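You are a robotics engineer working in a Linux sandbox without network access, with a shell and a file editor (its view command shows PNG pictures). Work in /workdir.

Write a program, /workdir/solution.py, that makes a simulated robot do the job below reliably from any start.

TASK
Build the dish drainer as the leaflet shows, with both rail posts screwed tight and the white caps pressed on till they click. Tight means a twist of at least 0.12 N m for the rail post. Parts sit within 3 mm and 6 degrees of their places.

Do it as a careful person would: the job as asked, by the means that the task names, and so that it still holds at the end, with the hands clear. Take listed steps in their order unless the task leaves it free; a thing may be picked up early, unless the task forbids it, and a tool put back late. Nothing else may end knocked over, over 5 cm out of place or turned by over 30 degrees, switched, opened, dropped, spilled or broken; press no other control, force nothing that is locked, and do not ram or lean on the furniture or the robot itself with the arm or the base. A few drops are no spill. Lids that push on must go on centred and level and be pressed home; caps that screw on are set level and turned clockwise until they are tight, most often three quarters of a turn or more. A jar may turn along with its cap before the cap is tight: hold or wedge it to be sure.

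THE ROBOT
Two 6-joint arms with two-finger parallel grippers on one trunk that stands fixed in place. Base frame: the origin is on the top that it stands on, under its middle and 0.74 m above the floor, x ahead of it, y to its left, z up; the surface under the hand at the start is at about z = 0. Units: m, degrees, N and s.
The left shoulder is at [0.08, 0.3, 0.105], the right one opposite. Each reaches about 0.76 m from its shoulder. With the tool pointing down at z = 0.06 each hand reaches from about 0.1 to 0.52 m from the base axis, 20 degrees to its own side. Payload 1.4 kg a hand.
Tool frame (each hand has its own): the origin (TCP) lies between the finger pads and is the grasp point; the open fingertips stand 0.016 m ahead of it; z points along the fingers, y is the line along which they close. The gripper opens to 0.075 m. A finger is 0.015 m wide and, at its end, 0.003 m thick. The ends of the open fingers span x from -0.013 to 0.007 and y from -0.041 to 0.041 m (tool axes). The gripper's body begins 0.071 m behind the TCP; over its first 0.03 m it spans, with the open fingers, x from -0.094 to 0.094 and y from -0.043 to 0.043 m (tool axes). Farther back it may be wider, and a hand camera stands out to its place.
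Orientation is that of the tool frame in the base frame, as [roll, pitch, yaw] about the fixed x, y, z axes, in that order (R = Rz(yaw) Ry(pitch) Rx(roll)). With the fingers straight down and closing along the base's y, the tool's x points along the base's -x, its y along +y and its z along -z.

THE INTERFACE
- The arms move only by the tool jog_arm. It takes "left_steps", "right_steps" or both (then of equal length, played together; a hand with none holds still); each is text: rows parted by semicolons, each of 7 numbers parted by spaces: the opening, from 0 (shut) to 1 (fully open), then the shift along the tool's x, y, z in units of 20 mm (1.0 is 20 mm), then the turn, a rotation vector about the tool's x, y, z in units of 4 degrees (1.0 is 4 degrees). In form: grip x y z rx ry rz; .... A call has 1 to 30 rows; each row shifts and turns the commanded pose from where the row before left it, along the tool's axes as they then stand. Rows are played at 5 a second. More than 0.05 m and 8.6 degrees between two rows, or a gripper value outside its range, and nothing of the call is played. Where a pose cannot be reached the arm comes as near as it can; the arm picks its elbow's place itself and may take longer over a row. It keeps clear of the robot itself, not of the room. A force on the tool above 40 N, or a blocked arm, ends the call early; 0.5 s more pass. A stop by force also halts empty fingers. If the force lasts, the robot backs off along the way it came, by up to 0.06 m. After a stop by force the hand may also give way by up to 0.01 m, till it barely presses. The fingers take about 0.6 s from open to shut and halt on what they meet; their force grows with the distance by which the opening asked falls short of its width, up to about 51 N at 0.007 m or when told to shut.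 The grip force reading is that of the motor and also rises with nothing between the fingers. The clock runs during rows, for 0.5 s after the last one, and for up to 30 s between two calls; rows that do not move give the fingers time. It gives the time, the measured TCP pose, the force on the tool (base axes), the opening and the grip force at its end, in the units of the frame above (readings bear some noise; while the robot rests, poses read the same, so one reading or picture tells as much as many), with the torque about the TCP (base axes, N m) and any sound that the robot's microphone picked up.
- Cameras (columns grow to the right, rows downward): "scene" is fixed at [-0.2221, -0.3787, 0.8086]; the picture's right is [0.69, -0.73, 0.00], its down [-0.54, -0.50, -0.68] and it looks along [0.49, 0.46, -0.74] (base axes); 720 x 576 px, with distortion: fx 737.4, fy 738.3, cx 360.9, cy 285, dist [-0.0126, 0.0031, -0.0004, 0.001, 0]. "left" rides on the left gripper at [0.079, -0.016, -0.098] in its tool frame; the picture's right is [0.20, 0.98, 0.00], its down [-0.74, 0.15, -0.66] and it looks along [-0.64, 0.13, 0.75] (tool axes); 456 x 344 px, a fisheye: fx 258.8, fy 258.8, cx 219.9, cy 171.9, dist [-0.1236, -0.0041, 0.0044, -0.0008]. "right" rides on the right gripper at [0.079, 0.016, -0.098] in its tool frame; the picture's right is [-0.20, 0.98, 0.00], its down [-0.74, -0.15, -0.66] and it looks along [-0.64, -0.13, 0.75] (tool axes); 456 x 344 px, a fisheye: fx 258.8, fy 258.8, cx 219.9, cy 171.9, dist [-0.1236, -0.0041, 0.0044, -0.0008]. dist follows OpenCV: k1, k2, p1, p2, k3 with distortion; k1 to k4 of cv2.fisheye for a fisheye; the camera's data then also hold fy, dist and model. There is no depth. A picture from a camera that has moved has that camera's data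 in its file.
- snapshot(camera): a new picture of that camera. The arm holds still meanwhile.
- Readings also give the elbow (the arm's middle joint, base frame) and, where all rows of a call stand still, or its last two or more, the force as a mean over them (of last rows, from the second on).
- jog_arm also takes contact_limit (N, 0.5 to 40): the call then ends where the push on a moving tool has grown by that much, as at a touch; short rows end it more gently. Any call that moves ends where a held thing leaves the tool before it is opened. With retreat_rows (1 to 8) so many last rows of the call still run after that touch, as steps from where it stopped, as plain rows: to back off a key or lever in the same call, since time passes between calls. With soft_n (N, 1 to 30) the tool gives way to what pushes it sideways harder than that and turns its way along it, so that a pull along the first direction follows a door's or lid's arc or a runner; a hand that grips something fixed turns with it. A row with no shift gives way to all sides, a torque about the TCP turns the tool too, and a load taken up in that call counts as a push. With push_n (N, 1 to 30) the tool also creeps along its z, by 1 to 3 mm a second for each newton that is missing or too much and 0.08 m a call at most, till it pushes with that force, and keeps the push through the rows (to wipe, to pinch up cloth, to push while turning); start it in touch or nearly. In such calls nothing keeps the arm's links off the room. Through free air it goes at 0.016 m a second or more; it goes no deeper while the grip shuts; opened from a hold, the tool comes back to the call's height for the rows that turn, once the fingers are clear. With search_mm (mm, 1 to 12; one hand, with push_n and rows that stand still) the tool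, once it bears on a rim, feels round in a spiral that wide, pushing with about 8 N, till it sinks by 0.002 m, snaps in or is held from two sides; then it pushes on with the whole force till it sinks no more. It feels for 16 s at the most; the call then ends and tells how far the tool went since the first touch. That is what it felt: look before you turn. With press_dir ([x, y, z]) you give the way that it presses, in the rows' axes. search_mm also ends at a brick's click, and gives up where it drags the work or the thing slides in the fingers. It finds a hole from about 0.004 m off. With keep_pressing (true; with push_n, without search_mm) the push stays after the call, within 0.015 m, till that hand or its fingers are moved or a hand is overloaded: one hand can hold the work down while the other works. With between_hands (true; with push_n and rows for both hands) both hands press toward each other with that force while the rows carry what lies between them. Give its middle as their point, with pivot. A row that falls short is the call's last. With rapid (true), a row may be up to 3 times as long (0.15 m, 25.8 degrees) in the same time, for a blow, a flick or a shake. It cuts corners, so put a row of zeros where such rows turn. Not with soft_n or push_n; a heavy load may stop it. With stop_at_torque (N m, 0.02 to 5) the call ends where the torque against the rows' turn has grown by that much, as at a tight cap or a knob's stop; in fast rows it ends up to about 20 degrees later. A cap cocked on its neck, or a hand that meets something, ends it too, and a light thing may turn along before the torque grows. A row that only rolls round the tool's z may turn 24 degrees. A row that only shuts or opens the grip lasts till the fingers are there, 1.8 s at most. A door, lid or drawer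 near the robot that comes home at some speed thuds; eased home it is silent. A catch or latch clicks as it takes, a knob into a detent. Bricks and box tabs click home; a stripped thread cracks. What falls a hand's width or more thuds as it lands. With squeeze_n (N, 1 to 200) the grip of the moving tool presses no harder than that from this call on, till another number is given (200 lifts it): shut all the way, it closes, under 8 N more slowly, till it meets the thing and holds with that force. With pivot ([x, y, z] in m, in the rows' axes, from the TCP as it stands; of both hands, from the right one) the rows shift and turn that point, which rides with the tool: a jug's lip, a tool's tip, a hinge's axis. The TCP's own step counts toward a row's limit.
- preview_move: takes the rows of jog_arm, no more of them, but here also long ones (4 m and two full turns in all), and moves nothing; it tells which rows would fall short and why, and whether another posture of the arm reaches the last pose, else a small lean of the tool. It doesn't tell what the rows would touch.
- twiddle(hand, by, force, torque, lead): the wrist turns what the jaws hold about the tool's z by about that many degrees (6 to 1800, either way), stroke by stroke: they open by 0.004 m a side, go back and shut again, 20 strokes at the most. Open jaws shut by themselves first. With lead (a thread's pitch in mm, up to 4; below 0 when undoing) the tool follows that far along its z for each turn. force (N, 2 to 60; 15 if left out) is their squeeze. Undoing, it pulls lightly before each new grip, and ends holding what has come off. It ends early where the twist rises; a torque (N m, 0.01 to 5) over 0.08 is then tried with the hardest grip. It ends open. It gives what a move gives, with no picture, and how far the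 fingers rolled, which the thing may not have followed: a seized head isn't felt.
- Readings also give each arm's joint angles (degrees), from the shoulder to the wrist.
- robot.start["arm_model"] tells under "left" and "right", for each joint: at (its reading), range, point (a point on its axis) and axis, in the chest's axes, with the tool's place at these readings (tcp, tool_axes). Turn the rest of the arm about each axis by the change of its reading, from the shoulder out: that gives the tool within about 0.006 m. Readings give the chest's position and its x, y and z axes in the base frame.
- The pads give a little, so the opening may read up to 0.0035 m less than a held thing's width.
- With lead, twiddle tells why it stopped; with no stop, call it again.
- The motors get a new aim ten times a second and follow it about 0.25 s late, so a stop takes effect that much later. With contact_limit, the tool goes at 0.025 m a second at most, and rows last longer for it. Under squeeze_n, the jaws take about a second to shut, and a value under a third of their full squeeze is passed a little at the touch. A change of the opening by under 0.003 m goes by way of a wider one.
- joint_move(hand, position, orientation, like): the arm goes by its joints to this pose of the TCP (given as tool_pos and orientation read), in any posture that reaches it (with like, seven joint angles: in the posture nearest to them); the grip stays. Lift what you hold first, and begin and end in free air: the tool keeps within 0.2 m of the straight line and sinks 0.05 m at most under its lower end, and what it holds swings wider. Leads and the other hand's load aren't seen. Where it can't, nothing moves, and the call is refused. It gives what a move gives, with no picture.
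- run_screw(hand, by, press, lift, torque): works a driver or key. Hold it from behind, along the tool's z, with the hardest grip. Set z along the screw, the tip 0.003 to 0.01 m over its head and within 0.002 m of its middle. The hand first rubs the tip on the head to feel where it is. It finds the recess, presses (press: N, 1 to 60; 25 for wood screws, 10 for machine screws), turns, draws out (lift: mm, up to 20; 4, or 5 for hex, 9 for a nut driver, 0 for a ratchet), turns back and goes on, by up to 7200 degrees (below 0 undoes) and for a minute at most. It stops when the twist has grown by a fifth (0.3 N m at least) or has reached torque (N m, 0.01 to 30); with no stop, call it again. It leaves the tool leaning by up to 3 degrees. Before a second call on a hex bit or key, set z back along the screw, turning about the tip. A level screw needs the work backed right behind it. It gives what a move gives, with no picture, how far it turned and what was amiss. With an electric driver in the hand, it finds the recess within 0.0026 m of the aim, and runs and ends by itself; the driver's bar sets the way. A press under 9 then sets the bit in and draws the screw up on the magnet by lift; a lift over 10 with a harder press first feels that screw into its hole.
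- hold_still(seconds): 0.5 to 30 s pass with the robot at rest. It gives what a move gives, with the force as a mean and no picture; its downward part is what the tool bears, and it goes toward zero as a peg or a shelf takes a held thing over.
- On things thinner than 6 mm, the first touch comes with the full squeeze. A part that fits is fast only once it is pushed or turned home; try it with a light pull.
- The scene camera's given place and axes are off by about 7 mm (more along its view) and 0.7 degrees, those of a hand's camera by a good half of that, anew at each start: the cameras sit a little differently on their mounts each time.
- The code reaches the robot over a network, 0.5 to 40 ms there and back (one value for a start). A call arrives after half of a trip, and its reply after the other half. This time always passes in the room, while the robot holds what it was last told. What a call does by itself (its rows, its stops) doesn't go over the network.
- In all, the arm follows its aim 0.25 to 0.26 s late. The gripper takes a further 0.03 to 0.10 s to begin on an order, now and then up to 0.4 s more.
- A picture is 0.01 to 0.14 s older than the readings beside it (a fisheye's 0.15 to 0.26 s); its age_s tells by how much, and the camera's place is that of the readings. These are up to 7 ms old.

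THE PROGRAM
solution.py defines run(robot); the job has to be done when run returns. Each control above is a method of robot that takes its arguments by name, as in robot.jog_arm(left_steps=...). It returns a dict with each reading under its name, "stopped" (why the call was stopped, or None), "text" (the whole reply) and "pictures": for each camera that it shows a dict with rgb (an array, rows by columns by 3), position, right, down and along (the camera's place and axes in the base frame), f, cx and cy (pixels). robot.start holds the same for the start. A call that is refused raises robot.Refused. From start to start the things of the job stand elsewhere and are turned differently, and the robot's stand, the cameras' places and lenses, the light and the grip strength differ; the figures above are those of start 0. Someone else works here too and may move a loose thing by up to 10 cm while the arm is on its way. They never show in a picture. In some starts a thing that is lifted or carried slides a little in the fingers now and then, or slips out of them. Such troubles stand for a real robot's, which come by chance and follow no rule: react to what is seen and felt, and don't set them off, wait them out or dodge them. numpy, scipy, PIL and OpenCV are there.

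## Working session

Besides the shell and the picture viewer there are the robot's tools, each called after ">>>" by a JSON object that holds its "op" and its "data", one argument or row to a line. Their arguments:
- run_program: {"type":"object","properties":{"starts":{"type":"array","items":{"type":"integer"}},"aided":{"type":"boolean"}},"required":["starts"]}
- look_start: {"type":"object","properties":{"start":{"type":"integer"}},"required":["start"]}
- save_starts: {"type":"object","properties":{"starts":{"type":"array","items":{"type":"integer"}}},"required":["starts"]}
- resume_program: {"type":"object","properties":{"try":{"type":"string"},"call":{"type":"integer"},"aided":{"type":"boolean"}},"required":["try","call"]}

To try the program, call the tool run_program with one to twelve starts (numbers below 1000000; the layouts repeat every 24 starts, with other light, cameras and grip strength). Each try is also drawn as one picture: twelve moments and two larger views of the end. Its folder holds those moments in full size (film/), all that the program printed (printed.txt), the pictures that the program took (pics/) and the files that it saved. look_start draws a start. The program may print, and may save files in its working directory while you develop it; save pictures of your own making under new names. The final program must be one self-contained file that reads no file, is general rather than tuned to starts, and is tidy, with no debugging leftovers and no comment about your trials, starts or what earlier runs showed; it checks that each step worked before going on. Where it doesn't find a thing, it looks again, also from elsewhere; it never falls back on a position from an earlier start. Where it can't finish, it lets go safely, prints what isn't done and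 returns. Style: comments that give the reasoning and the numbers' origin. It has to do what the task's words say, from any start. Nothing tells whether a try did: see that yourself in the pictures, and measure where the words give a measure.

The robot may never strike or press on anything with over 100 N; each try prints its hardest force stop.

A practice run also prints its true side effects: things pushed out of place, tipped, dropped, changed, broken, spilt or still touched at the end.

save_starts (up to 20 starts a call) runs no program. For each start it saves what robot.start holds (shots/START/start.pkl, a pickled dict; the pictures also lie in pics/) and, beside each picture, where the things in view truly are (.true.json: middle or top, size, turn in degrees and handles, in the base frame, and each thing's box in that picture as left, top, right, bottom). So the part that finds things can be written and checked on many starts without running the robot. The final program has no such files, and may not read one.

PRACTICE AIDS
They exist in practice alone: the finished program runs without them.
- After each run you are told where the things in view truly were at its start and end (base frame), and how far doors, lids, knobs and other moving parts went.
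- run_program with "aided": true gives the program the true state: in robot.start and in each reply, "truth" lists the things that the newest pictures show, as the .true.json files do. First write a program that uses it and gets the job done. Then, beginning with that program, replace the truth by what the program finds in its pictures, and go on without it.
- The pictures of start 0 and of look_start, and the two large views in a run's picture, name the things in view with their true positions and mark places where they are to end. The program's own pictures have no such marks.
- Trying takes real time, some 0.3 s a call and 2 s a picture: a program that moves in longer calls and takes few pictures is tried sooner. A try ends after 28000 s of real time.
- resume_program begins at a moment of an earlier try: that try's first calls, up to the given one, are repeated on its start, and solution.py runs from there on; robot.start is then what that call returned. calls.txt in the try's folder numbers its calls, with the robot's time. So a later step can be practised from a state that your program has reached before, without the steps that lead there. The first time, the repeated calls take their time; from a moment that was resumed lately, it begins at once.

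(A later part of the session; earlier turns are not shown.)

```bash
cd /workdir && cat src/10_geom.py src/20_view.py src/30_arm.py
```

```text
from collections import namedtuple
from contextlib import contextmanager
from itertools import islice, product

import cv2
import numpy as np
from scipy.ndimage import distance_transform_edt, map_coordinates
from scipy.sparse.csgraph import dijkstra
from scipy.spatial.transform import Rotation

MM = 0.001
DEG = np.pi / 180
EX, EY, EZ = np.eye(3)


# ---------------------------------------------------------------- geometry
# Poses are 4 x 4 matrices; every helper also takes stacks of them.

def norm(v):
    return np.linalg.norm(v, axis=-1)


def unit(v):
    return v / (norm(v)[..., None] + 1e-12)


def wrap(angle):
    return (angle + np.pi) % (2 * np.pi) - np.pi


def ramp(values, low, high):
    return np.clip((values - low) / (high - low), 0, 1)


def pose(position=(0, 0, 0), turn=np.eye(3)):
    position, turn = np.asarray(position, float), np.asarray(turn, float)
    T = np.zeros(np.broadcast_shapes(position.shape[:-1], turn.shape[:-2]) + (4, 4))
    T[..., :3, :3], T[..., :3, 3], T[..., 3, 3] = turn, position, 1
    return T


def shift(x=0.0, y=0.0, z=0.0):
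    return pose(np.stack(np.broadcast_arrays(x, y, z), -1))


def spin(axis, angle):
    """A turn about the x (0), y (1) or z (2) axis."""
    i, j = (axis + 1) % 3, (axis + 2) % 3
    T = np.tile(np.eye(4), np.shape(angle) + (1, 1))
    T[..., i, i] = T[..., j, j] = np.cos(angle)
    T[..., j, i] = np.sin(angle)
    T[..., i, j] = -T[..., j, i]
    return T


def nudge(v):
    """The pose of six numbers: a shift, then a rotation vector."""
    return pose(v[:3], cv2.Rodrigues(np.array(v[3:6], float))[0])


def turn_of(T):
    return Rotation.from_matrix(T[..., :3, :3]).as_rotvec()


def inverse(T):
    back = np.swapaxes(T[..., :3, :3], -1, -2)
    return pose(-(back @ T[..., :3, 3:])[..., 0], back)


def apply(T, points):
    points = np.asarray(points, float)
    if points.ndim == 1:
        return T[..., :3, :3] @ points + T[..., :3, 3]
    return points @ np.swapaxes(T[..., :3, :3], -1, -2) + T[..., None, :3, 3]


def flat_pose(x, y, yaw, z=0.0):
    return shift(x, y, z) @ spin(2, yaw)


def yaw_of(T):
    return np.arctan2(T[..., 1, 0], T[..., 0, 0])


def circle(radius, count, z=0.0):
    a = np.arange(count) * 2 * np.pi / count
    return np.stack([radius * np.cos(a), radius * np.sin(a), np.full(count, z)], -1)


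def grid(*axes):
    return np.stack(np.meshgrid(*axes, indexing="ij"), -1).reshape(-1, len(axes))


def jacobian(function, x, step=1e-6):
    value = function(x)
    return value, np.stack([(function(x + step * e) - value) / step for e in np.eye(len(x))], -1)


# ---------------------------------------------------------------- pictures

EDGE_NOISE = 0.5    # px; edges scatter by 0.1 to 0.2 px, but neighbouring ones err together


class View:
    """A picture with its lens and the camera's pose (x right, y down, z along the view)."""

    def __init__(self, picture):
        self.rgb = np.asarray(picture["rgb"], np.float32)
        self.focal = np.array([picture["f"], picture.get("fy", picture["f"])])
        self.centre = np.array([picture["cx"], picture["cy"]])
        self.fisheye = picture.get("model") == "fisheye"
        self.dist = np.asarray(picture.get("dist", np.zeros(5)), float)
        axes = np.array([picture["right"], picture["down"], picture["along"]], float).T
        self.pose = pose(picture["position"], Rotation.from_matrix(axes).as_matrix())
        self.size = np.array(self.rgb.shape[1::-1])
        self.smooth = cv2.GaussianBlur(self.rgb, (0, 0), 0.7)
        self.arm = None
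        # Where the room shows: off the border and, for a fisheye, inside its image circle.
        self.open = np.zeros(self.rgb.shape[:2], np.uint8)
        self.open[3:-3, 3:-3] = 1
        if self.fisheye:
            rows, columns = np.indices(self.open.shape)
            self.open[np.hypot(columns - self.centre[0], rows - self.centre[1]) > 0.89 * self.focal[0]] = 0

    @property
    def eye(self):
        return self.pose[:3, 3]

    def lens(self, points):
        """Pixels of points given in the camera's axes."""
        k = self.dist
        if self.fisheye:
            r = np.hypot(points[..., 0], points[..., 1]) + 1e-12
            t = np.minimum(np.arctan2(r, points[..., 2]), 1.5)
            s = t * t
            scale = t * (1 + s * (k[0] + s * (k[1] + s * (k[2] + s * k[3])))) / r
            return self.centre + self.focal * points[..., :2] * scale[..., None]
        depth = np.maximum(points[..., 2], 0.05)
        x, y = points[..., 0] / depth, points[..., 1] / depth
        s = np.minimum(x * x + y * y, 1.5)
        g = 1 + s * (k[0] + s * (k[1] + s * k[4]))
        return self.centre + self.focal * np.stack([x * g + 2 * k[2] * x * y + k[3] * (s + 2 * x * x),
                                                    y * g + 2 * k[3] * x * y + k[2] * (s + 2 * y * y)], -1)

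    def project(self, points):
        return self.lens((np.asarray(points) - self.eye) @ self.pose[:3, :3])

    def shows(self, pixels):
        at = np.clip(np.round(pixels), 0, self.size - 1).astype(int)
        return self.open[at[..., 1], at[..., 0]] > 0

    def rays(self, pixels):
        """Unit directions, in base axes, of pixels."""
        m = (np.asarray(pixels, float) - self.centre) / self.focal
        if self.fisheye:
            angles = np.linspace(0, 1.5, 1500)
            radii = (self.lens(np.stack([np.sin(angles), 0 * angles, np.cos(angles)], -1)) - self.centre) / self.focal
            t = np.interp(norm(m), radii[:, 0], angles)[..., None]
            d = np.concatenate([unit(m) * np.sin(t), np.cos(t)], -1)
        else:
            d = np.concatenate([m, np.ones_like(m[..., :1])], -1)
            for _ in range(6):
                d[..., :2] += m - (self.lens(d) - self.centre) / self.focal
        return unit(d) @ self.pose[:3, :3].T

    def on_level(self, pixels, z):
        """Where the rays of these pixels come down to the height z."""
        d = self.rays(pixels)
        return self.eye + d * ((z - self.eye[2]) / np.minimum(d[..., 2], -1e-3))[..., None]


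def sample(image, pixels):
    """Bilinear values of an image at pixels; a last axis of channels is kept."""
    at = [pixels[..., 1], pixels[..., 0]]
    if image.ndim == 2:
        return map_coordinates(image, at, order=1, mode="nearest")
    return np.stack([map_coordinates(image[..., c], at, order=1, mode="nearest") for c in range(image.shape[2])], -1)


def edge_normals(view, points, tangents, outward):
    """Pixels of outline points, and the picture's unit normals that point off the thing."""
    pixels = view.project(points)
    along = unit(view.project(points + 1e-4 * tangents) - pixels)
    normals = np.stack([along[..., 1], -along[..., 0]], -1)
    side = ((view.project(points + 1e-4 * outward) - pixels) * normals).sum(-1)
    return pixels, normals * np.where(side < 0, -1, 1)[..., None]


def find_edges(view, pixels, normals, reach, likeness):
    """The offset along each normal of the best colour edge near by, and a weight from 0 to 1 for it.

    likeness is an image that is high on the thing; only edges at which it falls outward count.
    """
    steps = np.arange(-reach - 1.5, reach + 1.51, 0.5)
    line = pixels[:, None] + steps[:, None] * normals[:, None]
    colour = sample(view.smooth, line)
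    slope = norm(colour[:, 2:] - colour[:, :-2])
    before, peak, after = slope[:, :-2], slope[:, 1:-1], slope[:, 2:]
    steps, line = steps[2:-2], line[:, 2:-2]
    merit = np.where((peak >= before) & (peak > after) & (peak > 3), peak / (peak + 15), 0)
    if likeness is not None:
        fall = sample(likeness, line - 2 * normals[:, None]) - sample(likeness, line + 2 * normals[:, None])
        merit = merit * np.clip(fall / 0.15, 0, 1)
    rows, best = np.arange(len(pixels)), (merit * np.exp(-(steps / reach) ** 2)).argmax(1)
    before, peak, after = before[rows, best], peak[rows, best], after[rows, best]
    offset = steps[best] + np.clip(0.25 * (after - before) / np.maximum(2 * peak - before - after, 1e-6), -0.5, 0.5)
    return offset, merit[rows, best]


def fit_edges(view, outline, spread, likeness, reaches=(5, 3, 2, 1.5), start=None, usable=None):
    """Fits the numbers x of outline(x) -> (points, tangents, outward) to the picture's edges.

    spread is how far each number may be from zero. Gives x, what the edges alone tell about x
    (an information matrix), and for each usable outline point whether an edge confirms it.
    """
    x = np.zeros(len(spread)) if start is None else np.array(start, float)
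    prior = np.diag(np.asarray(spread, float) ** -2)
    for reach in reaches:
        points, tangents, outward = outline(x)
        pixels, normals = edge_normals(view, points, tangents, outward)
        seen = view.shows(pixels) if usable is None else view.shows(pixels) & usable(points)
        offset, merit = find_edges(view, pixels, normals, reach, likeness)
        edges, merit = pixels + offset[:, None] * normals, merit * seen
        miss, J = jacobian(lambda y: ((view.project(outline(y)[0]) - edges) * normals).sum(1), x)
        step = np.zeros(len(x))
        for width in (reach, 0.5 * reach, 0.25 * reach, 0.25 * reach):
            weight = merit / (1 + ((miss + J @ step) / width) ** 2) ** 2 / EDGE_NOISE ** 2
            information = J.T @ (weight[:, None] * J)
            step = -np.linalg.solve(information + prior, J.T @ (weight * miss) + prior @ x)
        x = x + step
    return x, information, ((np.abs(miss + J @ step) < 1.0) & (merit > 0.15))[seen]


def contrast(view, outline, shifts, likeness, usable=None):
    """For each shift of an outline, how clearly the thing is inside it and something else outside."""
    points, tangents, outward = outline
    normals = edge_normals(view, points, tangents, outward)[1]
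    pixels = view.project(points + shifts[:, None])
    if likeness is None:
        # Any edge counts, but for those that are much darker inside than the rest, such as the rims of holes.
        inside = sample(view.smooth, pixels - 1.5 * normals)
        fall = np.minimum(norm(inside - sample(view.smooth, pixels + 1.5 * normals)) / 80, 0.6)
        fall *= ramp(norm(inside) / (np.median(norm(inside), 1, keepdims=True) + 1), 0.5, 0.8)
    else:
        fall = sample(likeness, pixels - 2 * normals) - sample(likeness, pixels + 2 * normals)
    seen = view.shows(pixels) if usable is None else view.shows(pixels) & usable(points)
    return (np.clip(fall, -0.3, 0.6) * seen).sum(1)


# ---------------------------------------------------------------- the arms
# Joints here: azimuth, shoulder, elbow, wrist pitch, side tilt (0 when straight), roll.

DOWN = pose(turn=np.diag([-1.0, 1.0, -1.0]))
MAX_OPENING = 75 * MM
LINK_RADIUS, LINK_BALLS = 45 * MM, 9
PARKED = np.array([0, -25, 75, 80, 0, 0]) * DEG     # the hand high over its own side of the table
# Each joint is a spring toward its aim (N m per radian). Friction holds it back by a fixed angle and by a share of its
# load, as if a force acted at the hand's middle; a little of the hand's weight is not carried; damping holds a joint
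# back by a share of what it covers in a row. All of this comes from comparing aims with readings.
STIFFNESS = np.array([80, 80, 80, 10, 10, 10.0])
FRICTION = np.array([0.32, 0.0, 0.05, 0.45, 0.62, 0.55]) * DEG
LOAD_FRICTION, SAG = np.array([0, 4.1, 4.1, 1.0, 1.0, 0]), 0.45      # N
HAND_MIDDLE = np.array([-0.04, 0, -0.11])
LAG = np.array([0.3, 0.3, 0.3, 0.75, 0.75, 0.75])
# One finger's edges in mm (tool x, distance from its pad's face, tool z), fitted to hand camera pictures:
# down the sloping far side, round the tip, and up the outside of the straight near side.
FINGER = np.array([(-56.4, 2.6, -43.8), (-17.2, -0.1, -0.9), (-4.2, -0.2, 13.8), (5.2, 0.0, 14.2),
                   (7.0, 2.1, 14.7), (7.1, 7.1, -13.5), (7.1, 21.6, -48.5), (4.1, 25.8, -52.2)]) * MM
FINGER_SAMPLES = (8, 5, 2, 1, 6, 8, 3)
# What makes the true hand differ from the one that is read, with the likely size of each: joint zeros,
# sag of four joints under gravity, link lengths, the foot's place and lean, the hand's place and lean.
ERROR_SPREAD = np.r_[np.array([1, 1.5, 1.5, 2.5, 2.5, 2.5]) * DEG, [1.0 * DEG] * 4, [2 * MM] * 3,
                     [6 * MM] * 3, [0.7 * DEG] * 2, [1 * MM] * 3, [0.25 * DEG] * 2]


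def tool_pose(position, azimuth, pitch):
    """The hand pointing down, then pitched so that its fingers point toward the azimuth; the jaws stay level."""
    return pose(position) @ spin(2, azimuth) @ spin(1, -np.asarray(pitch)) @ DOWN


def finger_outline(opening):
    points, tangents, outward = [], [], []
    for side in (1, -1):
        corners = (FINGER + [0, opening / 2, 0]) * [1, side, 1]
        middle = np.array([-4 * MM, side * (opening / 2 + 4 * MM), -15 * MM])
        for a, b, count in zip(corners, corners[1:], FINGER_SAMPLES):
            points.append(np.linspace(a, b, count + 2)[1:-1])
            tangents.append(np.tile(unit(b - a), (count, 1)))
            outward.append(unit(points[-1] - middle))
    return np.concatenate(points), np.concatenate(tangents), np.concatenate(outward)


def finger_balls():
    """Balls (x, distance from the pad's face, z, radius) that cover one finger, a wedge that thickens upward."""
    levels = [(13, -6, 2.5), (6, -11, 2.5), (-2, -18, 2.7), (-10, -25, 3.3), (-19, -33, 4.7), (-30, -44, 7),
              (-43, -56, 10), (-58, -94, 13)]
    return np.array([(x, r, z, r) for z, far, r in levels
                     for x in np.linspace(far + r, 7 - r, int((7 - far - 2 * r) / max(1.8 * r, 8.5)) + 2)]) * MM


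FINGER_BALLS = finger_balls()
# The rest of the hand in mm, measured in pictures of it: body, motor, cable box and the camera's stalk.
HAND_BALLS = np.array([(x, y, -74, 17) for x in (-79, -55, -32, -8) for y in (-28, 0, 28)]
                      + [(-44, 0, z, 34) for z in (-110, -145, -180)] + [(-84, 0, -98, 18)]
                      + [(x, 0, -120, 12) for x in (0, 20, 40, 60)]) * MM


def row(step, opening):
    numbers = np.r_[min(opening / MAX_OPENING, 1), step[:3, 3] / 0.02, turn_of(step) / (4 * DEG)]
    return " ".join(f"{number:.5f}" for number in numbers)


class Setback(Exception):
    """A step did not work out; the caller may look again and retry."""


class Arm:
    """One arm: its geometry, its calibration, and the calls that move it."""

    def __init__(self, robot, side):
        self.robot, self.side = robot, side
        model = robot.start["arm_model"][side]
        points = np.array(model["point"]) + robot.start["chest position"]
        at, ranges = np.array(model["at"]) * DEG, np.array(model["range"]) * DEG
        self.foot = np.r_[points[0, :2], 0.0]
        self.shoulder = shift(norm((points[1] - points[0])[:2]), 0, points[1, 2])
        upper, fore = points[3] - points[1], points[4] - points[3]
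        tilt_axis = np.array(model["axis"][5])
        wrist = points[5] + tilt_axis * (tilt_axis @ (points[4] - points[5]))
        self.lengths = np.array([norm(upper), norm(fore), norm(wrist - points[4])])
        self.elbow_bend = np.arccos(unit(fore)[2]) - at[1] - at[3]
        self.reach = pose(np.array(model["tool_axes"]) @ (model["tcp"] - wrist + robot.start["chest position"]))
        self.limits = np.array([np.sort(ranges[0] * model["axis"][0][2]), ranges[1], ranges[3], ranges[4],
                                ranges[5] - np.pi / 2, ranges[6]])
        # Rows are poses, so keep off the straight elbow and the sideways wrist, where poses leave joints open.
        self.limits[2, 0], self.limits[4] = 12 * DEG - self.elbow_bend, (-70 * DEG, 70 * DEG)
        self.error = np.zeros(len(ERROR_SPREAD))
        self.held, self.anchored, self.strain, self.heard = None, False, np.zeros(6), ""
        self.note(robot.start)
        self.mount = inverse(self.read) @ View(robot.start["pictures"][side]).pose
        self.aim, self.opening = self.q.copy(), MAX_OPENING

    def frames(self, q, longer=np.zeros(3)):
        """Poses of the shoulder, elbow, wrist pitch joint, wrist centre and tool."""
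        q, (upper, fore, hand) = np.moveaxis(np.asarray(q), -1, 0), self.lengths + longer
        shoulder = pose(self.foot) @ spin(2, q[0]) @ self.shoulder @ spin(1, q[1])
        elbow = shoulder @ shift(z=upper) @ spin(1, q[2] + self.elbow_bend)
        knuckle = elbow @ shift(z=fore) @ spin(1, q[3] - self.elbow_bend - np.pi)
        wrist = knuckle @ shift(z=-hand)
        return shoulder, elbow, knuckle, wrist, wrist @ spin(0, q[4]) @ spin(2, q[5]) @ DOWN @ self.reach

    def solve(self, T):
        """The joints at which the tool reads T; not-a-number where that is out of reach."""
        W = T @ inverse(self.reach) @ DOWN
        centre = W[..., :3, 3] - self.foot
        azimuth = np.arctan2(centre[..., 1], centre[..., 0])
        R = spin(2, -azimuth) @ W
        lean = np.arctan2(R[..., 0, 2], R[..., 2, 2])
        tilt, roll = -np.arcsin(np.clip(R[..., 1, 2], -1, 1)), np.arctan2(R[..., 1, 0], R[..., 1, 1])
        upper, fore, hand = self.lengths
        out = norm(centre[..., :2]) + hand * np.sin(lean) - self.shoulder[0, 3]
        up = centre[..., 2] + hand * np.cos(lean) - self.shoulder[2, 3]
        cosine = (out ** 2 + up ** 2 - upper ** 2 - fore ** 2) / (2 * upper * fore)
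        bend = np.arccos(np.where(np.abs(cosine) < 1, cosine, np.nan))
        shoulder = np.arctan2(out, up) - np.arctan2(fore * np.sin(bend), upper + fore * np.cos(bend))
        elbow = bend - self.elbow_bend
        return np.stack([azimuth, shoulder, elbow, wrap(lean + np.pi - shoulder - elbow), tilt, roll], -1)

    def true_pose(self, q, error=None):
        """Where the tool really is when the joints read q."""
        e = self.error if error is None else error
        shoulder, elbow, knuckle, wrist, tool = self.frames(q)
        weight = apply(tool, HAND_MIDDLE)
        sag = np.zeros(np.shape(q))
        for joint, frame, axis, span in ((1, shoulder, 1, 0.3), (2, elbow, 1, 0.3), (3, knuckle, 1, 0.1),
                                         (4, wrist, 0, 0.06)):
            lever = np.cross(weight - frame[..., :3, 3], -EZ)
            sag[..., joint] = e[5 + joint] * (lever * frame[..., :3, axis]).sum(-1) / span
        stand = pose(self.foot) @ nudge(np.r_[e[13:18], 0]) @ pose(-self.foot)
        return stand @ self.frames(q + e[:6] + sag, e[10:13])[-1] @ nudge(np.r_[e[18:23], 0])

    def joints_for(self, T):
        """The joint readings that put the tool really at T."""
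        wanted = T
        for _ in range(4):
            q = self.solve(wanted)
            wanted = wanted @ inverse(self.true_pose(q)) @ T
        return self.solve(wanted)

    def room(self, q):
        """The angle left to the nearest joint limit; very negative out of reach."""
        return np.nan_to_num(np.minimum(q - self.limits[:, 0], self.limits[:, 1] - q).min(-1), nan=-9.0)

    def balls(self, q, opening):
        """Centres and radii of balls that cover the arm; those of the links come first."""
        shoulder, elbow, knuckle, wrist, _ = self.frames(q + self.error[:6])
        fingers = FINGER_BALLS + [0, opening / 2, 0, 0]
        camera = np.r_[apply(self.mount, -0.017 * EZ), 0.024]
        hand = np.r_[[camera], HAND_BALLS, fingers, fingers * [1, -1, 1, 1]]
        links = [apply(shoulder, np.outer([0.2], EZ)), apply(elbow, np.outer(np.linspace(0, self.lengths[1], 6), EZ)),
                 apply(wrist, np.outer([0.04, 0.075], EX))]
        return (np.concatenate(links + [apply(self.true_pose(q), hand[:, :3])], -2),
                np.r_[[LINK_RADIUS] * 7, 0.036, 0.036, hand[:, 3]])

    def rates(self, q, point):
        """How a point that rides with the tool shifts with each joint."""
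        places = apply(self.frames(q + 1e-5 * np.eye(7, 6, -1))[-1], point)
        return (places[1:] - places[0]).T / 1e-5

    def give(self, point):
        """How far a point of the tool gives way for each newton on it, as a matrix in base axes."""
        rates = self.rates(self.q, point)
        return rates @ (rates / STIFFNESS).T

    @property
    def pose(self):
        return self.true_pose(self.q)

    def note(self, reply):
        turn = Rotation.from_euler("xyz", reply[self.side + "_orientation"], degrees=True).as_matrix()
        self.read = pose(reply[self.side + "_tool_pos"], turn)
        self.q = self.solve(self.read)
        self.width = reply[self.side + "_gripper_width"]
        self.twist = reply[self.side + "_wrist_torque"][2]
        self.posture = reply[self.side + "_joint angles"]
        self.heard += reply.get("heard") or ""
        self.force, self.reply = np.array(reply[self.side + "_ft_force"]), reply  # trace
        return reply

    def grips(self, kind):
        """Whether the shut jaws stand as far apart as such a thing is wide; the pads give by about 1.5 mm."""
        return abs(self.width + 1.5 * MM - kind.width) < 3 * MM

    def rows(self, path, opening=None):
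        """The jog rows that lead the aim through these joint angles, one row for each unless it is too long."""
        if opening is not None:
            self.opening = opening
        rows = []
        for q in path:
            step = inverse(self.frames(self.aim)[-1]) @ self.frames(q)[-1]
            count = int(max(norm(step[:3, 3]) / 0.04, norm(turn_of(step)) / (8 * DEG))) + 1
            T = self.frames(np.linspace(self.aim, q, count + 1))[-1]
            rows += [row(step, self.opening) for step in inverse(T[:-1]) @ T[1:]]
            self.aim = np.array(q)
        return rows

    def allows(self, q, opening):
        """Asks the robot whether it would go to these joint angles, which it may refuse near its own body."""
        step = inverse(self.frames(self.aim)[-1]) @ self.frames(q)[-1]
        return "no clear posture" not in self.robot.preview_move(**{self.side + "_steps": row(step, opening)})["text"]

    def jog(self, rows, **options):
        for first in range(0, len(rows), 30):
            reply = self.note(self.robot.jog_arm(**{self.side + "_steps": ";".join(rows[first:first + 30])}, **options))
            if reply["stopped"] or "out of reach" in reply["text"]:
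                self.aim, self.strain, self.anchored = self.q.copy(), np.zeros(6), False
                raise Setback(f"the {self.side} arm was held up ({reply['stopped'] or 'out of reach'})")

    def move(self, path, opening=None, still=0, forces=np.zeros(3), point=np.zeros(3), **options):
        """Leads the joints through a path, a row for each entry, while a point of the tool pushes with these forces.

        The aims run ahead of the path by the joints' friction and lag, and by what their springs need for the force.
        """
        if self.room(path).min() < -1 * DEG:
            raise Setback(f"the {self.side} hand cannot reach there")
        last, aims, way = self.q, [], None
        for q, following, force in zip(path, np.r_[path[1:], path[-1:]], np.broadcast_to(forces, (len(path), 3))):
            lever = self.rates(q, HAND_MIDDLE)[2] / STIFFNESS
            friction, moves = FRICTION + LOAD_FRICTION * np.abs(lever), np.abs(q - last) > 0.1 * DEG
            if way is None:
                way = np.clip((self.aim - self.strain - self.q) / (friction + 1e-6), -1, 1)
            way, last = np.where(moves, np.sign(q - last), way), np.where(moves, q, last)
            self.strain = SAG * lever + force @ self.rates(q, point) / STIFFNESS
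            if self.held:
                self.strain += self.held.kind.weight * self.rates(q, apply(self.held.local, self.held.kind.middle))[2] / STIFFNESS
            aims.append(np.clip(q + way * friction + LAG * (following - q) + self.strain, *self.limits.T))
        self.jog(self.rows(aims + aims[-1:] * still, opening), **options)

    def grip(self, opening, **options):
        """Sets the jaws. The springs are slackened first, or the hand would jump as it lets go."""
        self.strain = SAG * self.rates(self.q, HAND_MIDDLE)[2] / STIFFNESS
        self.jog(self.rows([self.q + self.strain]) + self.rows([self.aim] * 2, opening), **options)

    def anchor(self, q):
        """Goes to joint angles by an absolute move; rows are relative, so only this makes the aim known."""
        T = self.frames(q)[-1]
        angles = Rotation.from_matrix(T[:3, :3]).as_euler("xyz", degrees=True)
        self.note(self.robot.joint_move(hand=self.side, position=T[:3, 3].tolist(), orientation=angles.tolist(),
                                        like=self.posture))
        self.aim, self.strain, self.anchored = np.array(q), np.zeros(6), True

    def view(self, picture, width):
        """A picture of this hand's camera with the calibrated pose, and with the gripper blanked out."""
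        view = View(picture)
        view.arm, view.q, view.pose = self, self.q, self.mount
        for side in (1, -1):
            rim = (np.r_[FINGER, [(0.007, 0.028, -0.075), (-0.08, 0, -0.075)]] + [0, width / 2, 0]) * [1, side, 1]
            pad = np.array([(0.007, 0, 0.014), (0.007, 0, -0.075)]) + [0, side * width / 2, 0]
            for corners in (rim, np.r_[pad, rim[[8, 7, 6, 5, 4]]], np.r_[pad, rim[[9, 0, 1, 2]]]):
                edge = np.linspace(corners, np.roll(corners, -1, 0), 6, axis=1).reshape(-1, 3)
                polygon = [np.round(view.project(edge)).astype(np.int32)]
                cv2.polylines(cv2.fillPoly(view.open, polygon, 0), polygon, True, 0, 5)
        body = view.project(np.linspace((0.007, -0.075, -0.059), (0.007, 0.075, -0.059), 20))
        cv2.fillPoly(view.open, [np.r_[body, body[[-1, 0]] + [0, 400]].astype(np.int32)], 0)
        view.pose = self.pose @ self.mount
        return view

    def look(self):
        reply = self.robot.snapshot(camera=self.side)
        self.heard += reply.get("heard") or ""
        return self.view(reply["pictures"][self.side], self.width)

    def find_mount(self, picture):
        """Finds how the camera really sits on the hand, from where the fingers show in its picture."""
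        view = View(picture)
        view.pose = inverse(self.read) @ view.pose
        dark = -np.log(view.smooth.max(2) + 10)
        points, tangents, outward = finger_outline(self.width)

        def moved(x):
            return pose(view.eye) @ nudge(x) @ pose(-view.eye)

        shifts = grid(*[np.arange(-12, 12.1, 1.2) * MM] * 3)
        start = shifts[contrast(view, (points, tangents, outward), shifts, dark).argmax()]
        x, _, hits = fit_edges(view, lambda x: (apply(moved(x), points), tangents, outward),
                               [4 * MM] * 3 + [0.25 * DEG] * 3, dark, (3, 2, 1.5), np.r_[start, 0, 0, 0])
        if hits.mean() > 0.7:
            self.mount = inverse(moved(x)) @ view.pose
        return hits.mean() > 0.7
```

```bash
cd /workdir && cat src/40_base.py src/50_parts.py
```

```text
# ---------------------------------------------------------------- the base board
# Its frame: origin under its middle, x along it toward the cup's end, y toward the posts' side.

BOARD = np.array([320, 170, 28]) * MM
BACK_ROW, FRONT_ROW, GLASS_HOLES, POST_HOLES = range(0, 5), range(5, 10), range(10, 13), range(13, 15)
HOLES = np.array([(-135 + 40 * i, 15, 28) for i in range(5)] + [(-135 + 40 * i, -55, 28) for i in range(5)]
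                 + [(65, 15, 28), (65, -60, 28), (130, -60, 28), (-135, 69, 28), (65, 69, 28)]) * MM
HOLE_RADIUS, INSERT_RADIUS = 6.2 * MM, 4.2 * MM
RECESS, RECESS_RADIUS = np.array([122, 30, 28]) * MM, 29 * MM


def join(*outlines):
    return tuple(np.concatenate(parts) for parts in zip(*outlines))


def placed(T, outline):
    return apply(T, outline[0]), outline[1] @ T[:3, :3].T, outline[2] @ T[:3, :3].T


def hole_outline(centre, radius, count=10):
    spokes = circle(1, count)
    return centre + radius * spokes, np.cross(EZ, spokes), -spokes


def line_outline(a, b, outward, spacing):
    count = max(int(norm(b - a) / spacing), 4)
    return np.linspace(a, b, count + 2)[1:-1], np.tile(unit(b - a), (count, 1)), np.tile(outward, (count, 1))


def top_outline(size, spacing):
    corners = np.array([(1, 1, 2), (-1, 1, 2), (-1, -1, 2), (1, -1, 2), (1, 1, 2)]) * size / 2
    return join(*[line_outline(a, b, np.cross(unit(b - a), EZ), spacing) for a, b in zip(corners, corners[1:])])


def dark_spots(view):
    """Middles of the small dark blobs that have plain light wood all round them."""
    red = view.smooth[..., 0]
    around = cv2.morphologyEx(red, cv2.MORPH_CLOSE, cv2.getStructuringElement(cv2.MORPH_ELLIPSE, (27, 27)))
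    count, labels, stats, _ = cv2.connectedComponentsWithStats((red < 0.65 * around).astype(np.uint8))
    spots = []
    for label in range(1, count):
        x, y, w, h, area = stats[label]
        if not 5 <= area <= 500 or area < 0.5 * w * h or min(x, y) < 4:
            continue
        window = np.s_[y - 4:y + h + 4, x - 4:x + w + 4]
        distance = cv2.distanceTransform((labels[window] != label).astype(np.uint8), cv2.DIST_L2, 3)
        ring = view.smooth[window][(distance > 2) & (distance <= 4)]
        colour = np.median(ring, 0)
        weight = np.clip((0.85 - red[window] / colour[0]) / 0.4, 0, 1) * (distance <= 2)
        if colour[0] > 1.4 * colour[2] and ring[:, 0].std() < 0.14 * colour[0] and weight.sum() > 2:
            rows, columns = np.indices(weight.shape)
            spots.append(np.array([(weight * columns).sum(), (weight * rows).sum()]) / weight.sum() + [x - 4, y - 4])
    return np.reshape(spots, (-1, 2))


def match_holes(view):
    """The board's pose from its pattern of holes alone, wherever it lies, with the number of holes that agree."""
    spots = dark_spots(view)
    if len(spots) < 6:
        return None, 0
    seen, model = view.on_level(spots, BOARD[2]) @ [1, 1j, 0], HOLES @ [1, 1j, 0]
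    # Every pair of spots laid on every pair of holes of about that distance gives a guess.
    (i, j), (a, b) = np.triu_indices(len(seen), 1), np.nonzero(1 - np.eye(len(model)))
    span = (seen[j] - seen[i])[:, None]
    turn = span / (model[b] - model[a])
    k, m = np.nonzero((np.abs(np.abs(turn) - 1) < 0.15) & (np.abs(span) > 0.06) & (np.abs(span) < 0.15))
    turn, origin = turn[k, m], seen[i[k]] - turn[k, m] * model[a[m]]
    gaps = np.abs((turn[:, None] * model + origin[:, None])[..., None] - seen)
    wood = view.smooth[..., 0] > 1.45 * view.smooth[..., 2]
    inner = top_outline(BOARD - [0.02, 0.02, 0], 0.02)[0]
    prior = np.diag(np.array([0.1, 0.1, 0.012, 3 * DEG, 3 * DEG, 1]) ** -2.0)
    best, tried = (0, None, 0), set()
    for guess in np.argsort(-np.exp(-(gaps.min(2) / 0.008) ** 2).sum(1))[:300]:
        nearest, close = gaps[guess].argmin(1), gaps[guess].min(1) < 0.008
        key = tuple(np.where(close, nearest, -1))
        if key in tried or len(tried) >= 12:
            continue
        tried.add(key)
        T, x = flat_pose(origin[guess].real, origin[guess].imag, np.angle(turn[guess])), np.zeros(6)
        for gate in (6, 4, 2, 1.2, 1.2):
            miss, J = jacobian(lambda y: (view.project(apply(T @ nudge(y), HOLES)) - spots[nearest])[close].ravel(), x)
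            x = x - np.linalg.solve(J.T @ J / EDGE_NOISE ** 2 + prior, J.T @ miss / EDGE_NOISE ** 2 + prior @ x)
            off = norm(view.project(apply(T @ nudge(x), HOLES))[:, None] - spots)
            nearest, close = off.argmin(1), off.min(1) < gate
        # The rows repeat every 40 mm; a guess that is one hole off has its margin off the wood.
        margin = view.project(apply(T @ nudge(x), inner))
        bare = (view.shows(margin) & (sample(wood.astype(float), margin) < 0.5)).sum()
        score = np.exp(-off.min(1) ** 2).sum() - 0.1 * x @ prior @ x - 0.1 * bare
        if score > best[0]:
            best = (score, T @ nudge(x), close.sum())
    return best[1:]


class Calibration:
    """A Kalman filter for both arms' errors and the board's place, fed with the board's pose in hand pictures."""

    def __init__(self, arms, board):
        self.arms = arms
        self.state = np.r_[np.zeros(2 * len(ERROR_SPREAD)), board[:2, 3], yaw_of(board)]
        self.doubt = np.diag(np.r_[ERROR_SPREAD, ERROR_SPREAD, 0.1, 0.1, 0.5] ** 2)

    @property
    def board(self):
        return flat_pose(*self.state[-3:])

    def loosen(self, by):
        """Allows for the board having been pushed about this far since it was last seen."""
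        self.doubt[-3:, -3:] += np.diag([by, by, by / 0.15]) ** 2

    def replace(self, board):
        self.state[-3:] = np.r_[board[:2, 3], yaw_of(board)]
        self.loosen(0.02)

    def update(self, view, board, information):
        """Takes in one sighting; gives the board's pose in that view under the new calibration."""
        arm, n = view.arm, len(ERROR_SPREAD)
        index = np.r_[np.arange(n) + n * self.arms.index(arm), 2 * n + np.arange(3)]
        in_tool = arm.mount @ inverse(view.pose) @ board

        def miss(x):
            gap = inverse(arm.true_pose(view.q, x[:n]) @ nudge(x[-6:]) @ in_tool) @ flat_pose(*x[n:n + 3])
            return np.r_[gap[:3, 3], turn_of(gap)]

        # What the error model cannot explain is about half a millimetre and a tenth of a degree at the tool.
        unexplained = np.diag([0.5 * MM] * 3 + [0.12 * DEG] * 3) ** 2
        sighting = np.linalg.inv(information + np.diag(np.array([0.03] * 3 + [0.2] * 3) ** -2.0))
        state = self.state
        for attempt in range(3):
            value, J = jacobian(miss, np.r_[state[index], np.zeros(6)])
            H = np.zeros((6, len(state)))
            H[:, index] = J[:, :-6]
            value = value + H @ (self.state - state)
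            noise = sighting + J[:, -6:] @ unexplained @ J[:, -6:].T
            self.surprise = value @ np.linalg.solve(H @ self.doubt @ H.T + noise, value)
            if attempt == 1 and self.surprise > 30:
                self.loosen(0.05)
            gain = self.doubt @ H.T @ np.linalg.inv(H @ self.doubt @ H.T + noise)
            state = self.state - gain @ value
        self.state, self.doubt = state, self.doubt - gain @ H @ self.doubt
        for k, each in enumerate(self.arms):
            each.error = state[k * n:(k + 1) * n]
        view.pose = arm.true_pose(view.q) @ arm.mount
        return arm.true_pose(view.q) @ in_tool


def fit_board(view, guess, empty=range(13), usable=None, reaches=(4, 2.5, 1.5)):
    holes = [hole_outline(HOLES[k], INSERT_RADIUS if k in POST_HOLES else HOLE_RADIUS) for k in empty]
    shape = join(top_outline(BOARD, 0.01), *holes)
    likeness = np.log(np.maximum(view.smooth[..., 0] - view.smooth[..., 2], 0) + 15)
    x, information, hits = fit_edges(view, lambda x: placed(guess @ nudge(x), shape),
                                     [0.01, 0.01, 0.005, 1.5 * DEG, 1.5 * DEG, 3 * DEG], likeness, reaches, usable=usable)
    return guess @ nudge(x), information, hits


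# ---------------------------------------------------------------- things

class Solid:
    """A box, or with no width a cylinder, round a thing's z axis; sizes in mm."""

    def __init__(self, low, high, length, width=None):
        self.round = width is None
        self.half = np.array([length, width or length, high - low]) * MM / 2
        self.middle = (low + high) * MM / 2 * EZ

    def distance(self, points):
        p = points - self.middle
        d = np.stack([norm(p[..., :2]), np.abs(p[..., 2])], -1) - self.half[1:] if self.round else np.abs(p) - self.half
        return norm(np.maximum(d, 0)) + np.minimum(d.max(-1), 0)

    def entry(self, eye, rays, swell):
        """How far each ray runs till it meets the solid, made larger all round by swell."""
        eye, half, rays = eye - self.middle, self.half + swell, rays + 1e-9
        a, b = (-half - eye) / rays, (half - eye) / rays
        near, far = np.minimum(a, b).max(-1), np.maximum(a, b).min(-1)
        if self.round:
            square, mixed = (rays[..., :2] ** 2).sum(-1), rays[..., :2] @ eye[:2]
            root = np.sqrt(np.maximum(mixed ** 2 - square * (eye[:2] @ eye[:2] - half[0] ** 2), 0))
            near, far = np.maximum(near, (-mixed - root) / square), np.minimum(far, (root - mixed) / square)
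        return np.where((near < far) & (near > 0), near, np.inf)

    def rim(self, spacing):
        if self.round:
            return circle(self.half[0], max(int(2 * np.pi * self.half[0] / spacing), 5))
        corners = np.array([(1, 1, 0), (-1, 1, 0), (-1, -1, 0), (1, -1, 0), (1, 1, 0)]) * self.half
        return np.concatenate([np.linspace(a, b, int(norm(b - a) / spacing) + 1, endpoint=False)
                               for a, b in zip(corners, corners[1:])])

    def skin(self, spacing):
        levels = np.linspace(-1, 1, int(2 * self.half[2] / spacing) + 2) * self.half[2]
        return np.concatenate([self.rim(spacing) + self.middle + z * EZ for z in levels])

    def outline(self, eye):
        """The silhouette as the eye sees it: points, tangents, and directions that lead off the solid."""
        eye, parts = eye - self.middle, []
        spacing = np.clip(self.half.max() / 8, 4 * MM, 12 * MM)
        if self.round:
            radius, tall = self.half[1], self.half[2] * EZ
            toward, half = np.arctan2(eye[1], eye[0]), np.arccos(min(radius / norm(eye[:2]), 1))
            for spoke in spin(2, toward + np.array([half, -half]))[:, :3, 0]:
                parts.append(line_outline(radius * spoke - tall, radius * spoke + tall, spoke, spacing))
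            for way in (-1, 1):
                face_shows = way * eye[2] > tall[2]
                arc = np.linspace(half, 2 * np.pi - half, 11) if face_shows else np.linspace(-half, half, 11)
                spokes = spin(2, toward + arc[1:-1])[:, :3, 0]
                parts.append((radius * spokes + way * tall, np.cross(EZ, spokes), spokes + way * EZ))
        else:
            faces = np.r_[np.eye(3), -np.eye(3)]
            facing = faces @ eye > np.abs(faces) @ self.half
            for a in faces[facing]:
                for b in faces[~facing & (faces @ a == 0)]:
                    along = np.cross(a, b)
                    parts.append(line_outline((a + b - along) * self.half, (a + b + along) * self.half, a + b, spacing))
        return placed(pose(self.middle), join(*parts))


class Kind:
    """A shape, with its origin in the middle of the face that it rests on, and its colour.

    Things whose sides look as grey as the table have a ring (height, radius) on top that stands out.
    """

    def __init__(self, name, colour, *solids, ring=None, weight=0.0):
        self.name, self.colour, self.solids, self.ring, self.weight = name, colour, solids, ring, weight
        self.round, self.half, self.middle = solids[0].round, solids[0].half, solids[0].middle
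        self.width = 2 * self.half[1]
        self.low = min(s.middle[2] - s.half[2] for s in solids)
        self.high = max(s.middle[2] + s.half[2] for s in solids)

    def skin(self, spacing=13 * MM):
        return np.concatenate([s.skin(spacing) for s in self.solids])

    def rests(self):
        """The ways it can come to rest on something level: upright or upside down if it is squat, or on its side."""
        side = shift(z=self.half[1]) @ spin(0, np.pi / 2) @ pose(-self.middle)
        if not self.round:
            return [pose()]
        return [pose(), side, shift(z=self.high) @ spin(0, np.pi)] if self.high < 2 * self.width else [side]

    def outline(self, T, eye, whole=True):
        eye = apply(inverse(T), eye)
        points, tangents, outward = join(*[s.outline(eye) for s in self.solids])
        # An edge counts only where the thing's other solids are neither in front of it nor behind it.
        bare = np.all([np.isinf(s.entry(eye, unit(points - eye), -0.5 * MM)) for s in self.solids], 0)
        outline = points[bare], tangents[bare], outward[bare]
        if self.ring and unit(eye)[2] > 0.3:
            (z, radius), spokes = np.array(self.ring) * MM, circle(1, 32)
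            sides = (outline[0][:, 2] < z - MM) & whole
            outline = join([part[sides] for part in outline], (radius * spokes + z * EZ, np.cross(EZ, spokes), spokes))
        if self is RAIL and whole and eye[2] > self.high:
            outline = join(outline, *[hole_outline(np.array([x, 0, self.high]), 5.75 * MM, 12) for x in (-0.1, 0.1)])
        return placed(T, outline)


# Sizes measured in calibrated close-up pictures. A post is a body, a spigot on top and a stud below.
BASE = Kind("base", "wood", Solid(0, 28, 320, 170))
POST = Kind("rail post", "wood", Solid(0, 115, 22), Solid(115, 135, 10), Solid(-13, 0, 8), weight=0.35)
RAIL = Kind("cloth rail", "dark wood", Solid(0, 16, 236, 24), weight=0.55)
CUP = Kind("cutlery cup", "steel", Solid(0, 100, 56), ring=(100, 25.5), weight=0.9)
PLATE_PEG = Kind("plate peg", "wood", Solid(0, 95, 12))
GLASS_PEG = Kind("glass peg", "dark wood", Solid(0, 135, 12))
CAP = Kind("cap", "white", Solid(0, 18, 21), Solid(18, 22, 12), ring=(18, 10.5))
LONG_HOLDER = Kind("holder of the plate pegs", "green", Solid(0, 22, 220, 89))
SHORT_HOLDER = Kind("holder of the posts", "green", Solid(0, 22, 140, 89))
LEAFLET = Kind("leaflet", "white", Solid(0, 297, 2, 420))
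LEAFLET_LEAN = 28 * DEG
PEG_DEPTH, CUP_DEPTH, CAP_DEPTH = 18 * MM, 18 * MM, 12 * MM
THREAD, FIRST_TURN = 5 * MM, 45 * DEG       # a post's stud drops in freely up to its last 5 mm
# What comes in each holder, and where its origin is.
SLOTS = {LONG_HOLDER: [(PLATE_PEG, (x, y, 6)) for x in (-90, -45, 0, 45, 90) for y in (-27, 27)],
         SHORT_HOLDER: [(GLASS_PEG, (x, 25, 6)) for x in (-50, 0, 50)] + [(POST, (x, -25, 22)) for x in (-35, 35)]}


class Thing:
    """A thing in the room; it rides with its parent, which may be another thing or an arm."""

    def __init__(self, kind, place, parent=None):
        self.kind, self.fitted = kind, False
        self.put(place, parent)

    def put(self, place, parent=None):
        self.parent, self.local = parent, place if parent is None else inverse(parent.pose) @ place

    @property
    def pose(self):
        return self.local if self.parent is None else self.parent.pose @ self.local

    @property
    def middle(self):
        return apply(self.pose, self.kind.middle)

    @property
    def skin(self):
        return apply(self.pose, self.kind.skin())


class Site(Thing):
    """A place for a part; depth is how far it goes into, or over, what it stands on."""

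    def __init__(self, kind, place, parent=None, depth=0.0):
        super().__init__(kind, place, parent)
        self.depth, self.final = depth, parent is not None and parent.kind is BASE

    def has(self, part):
        """Whether the part's lower end is in this place, if not yet all the way."""
        gap = (part.pose - self.pose)[:3, 3]
        return norm(gap[:2]) < 6 * MM and abs(gap[2]) < self.depth - 5 * MM and part.pose[2, 2] > 0.9


def sites(stand):
    """The places in a holder, or those on the base in the leaflet's order.

    Within a step of the leaflet, the order keeps what is already fitted out of the hand's way.
    """
    def ordered(holes, direction):
        return [HOLES[k] for k in sorted(holes, key=lambda k: apply(stand.pose, HOLES[k]) @ direction)]

    if stand.kind is not BASE:
        return [Site(kind, stand.pose @ pose(np.array(at) * MM), stand, stand.kind.high - at[2] * MM - kind.low)
                for kind, at in SLOTS[stand.kind]]
    steps = [(POST, ordered(POST_HOLES, -EY), 0, -POST.low),
             (RAIL, [HOLES[POST_HOLES].mean(0)], 2 * POST.half[2], POST.high - 2 * POST.half[2]),
             (CUP, [RECESS], -CUP_DEPTH, CUP_DEPTH),
             (PLATE_PEG, ordered(BACK_ROW, EY) + ordered(FRONT_ROW, EY), -PEG_DEPTH, PEG_DEPTH),
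             (GLASS_PEG, ordered(GLASS_HOLES, -EX), -PEG_DEPTH, PEG_DEPTH),
             (CAP, ordered(GLASS_HOLES, -EX), GLASS_PEG.high - PEG_DEPTH - CAP_DEPTH, CAP_DEPTH)]
    return [Site(kind, stand.pose @ pose(hole + z * EZ), stand, depth) for kind, holes, z, depth in steps for hole in holes]


def obstacle(place, *sizes):
    return Thing(Kind("obstacle", None, Solid(*sizes)), place)


def limbs(arm, q=PARKED):
    """An arm as three plain obstacles: upper arm, forearm and hand."""
    shoulder, elbow, _, _, tool = arm.frames(q)
    return [obstacle(shoulder, -45, 300, 95), obstacle(elbow @ shift(x=-0.02), -30, 290, 120),
            obstacle(tool, -215, 16, 220, 110)]
```

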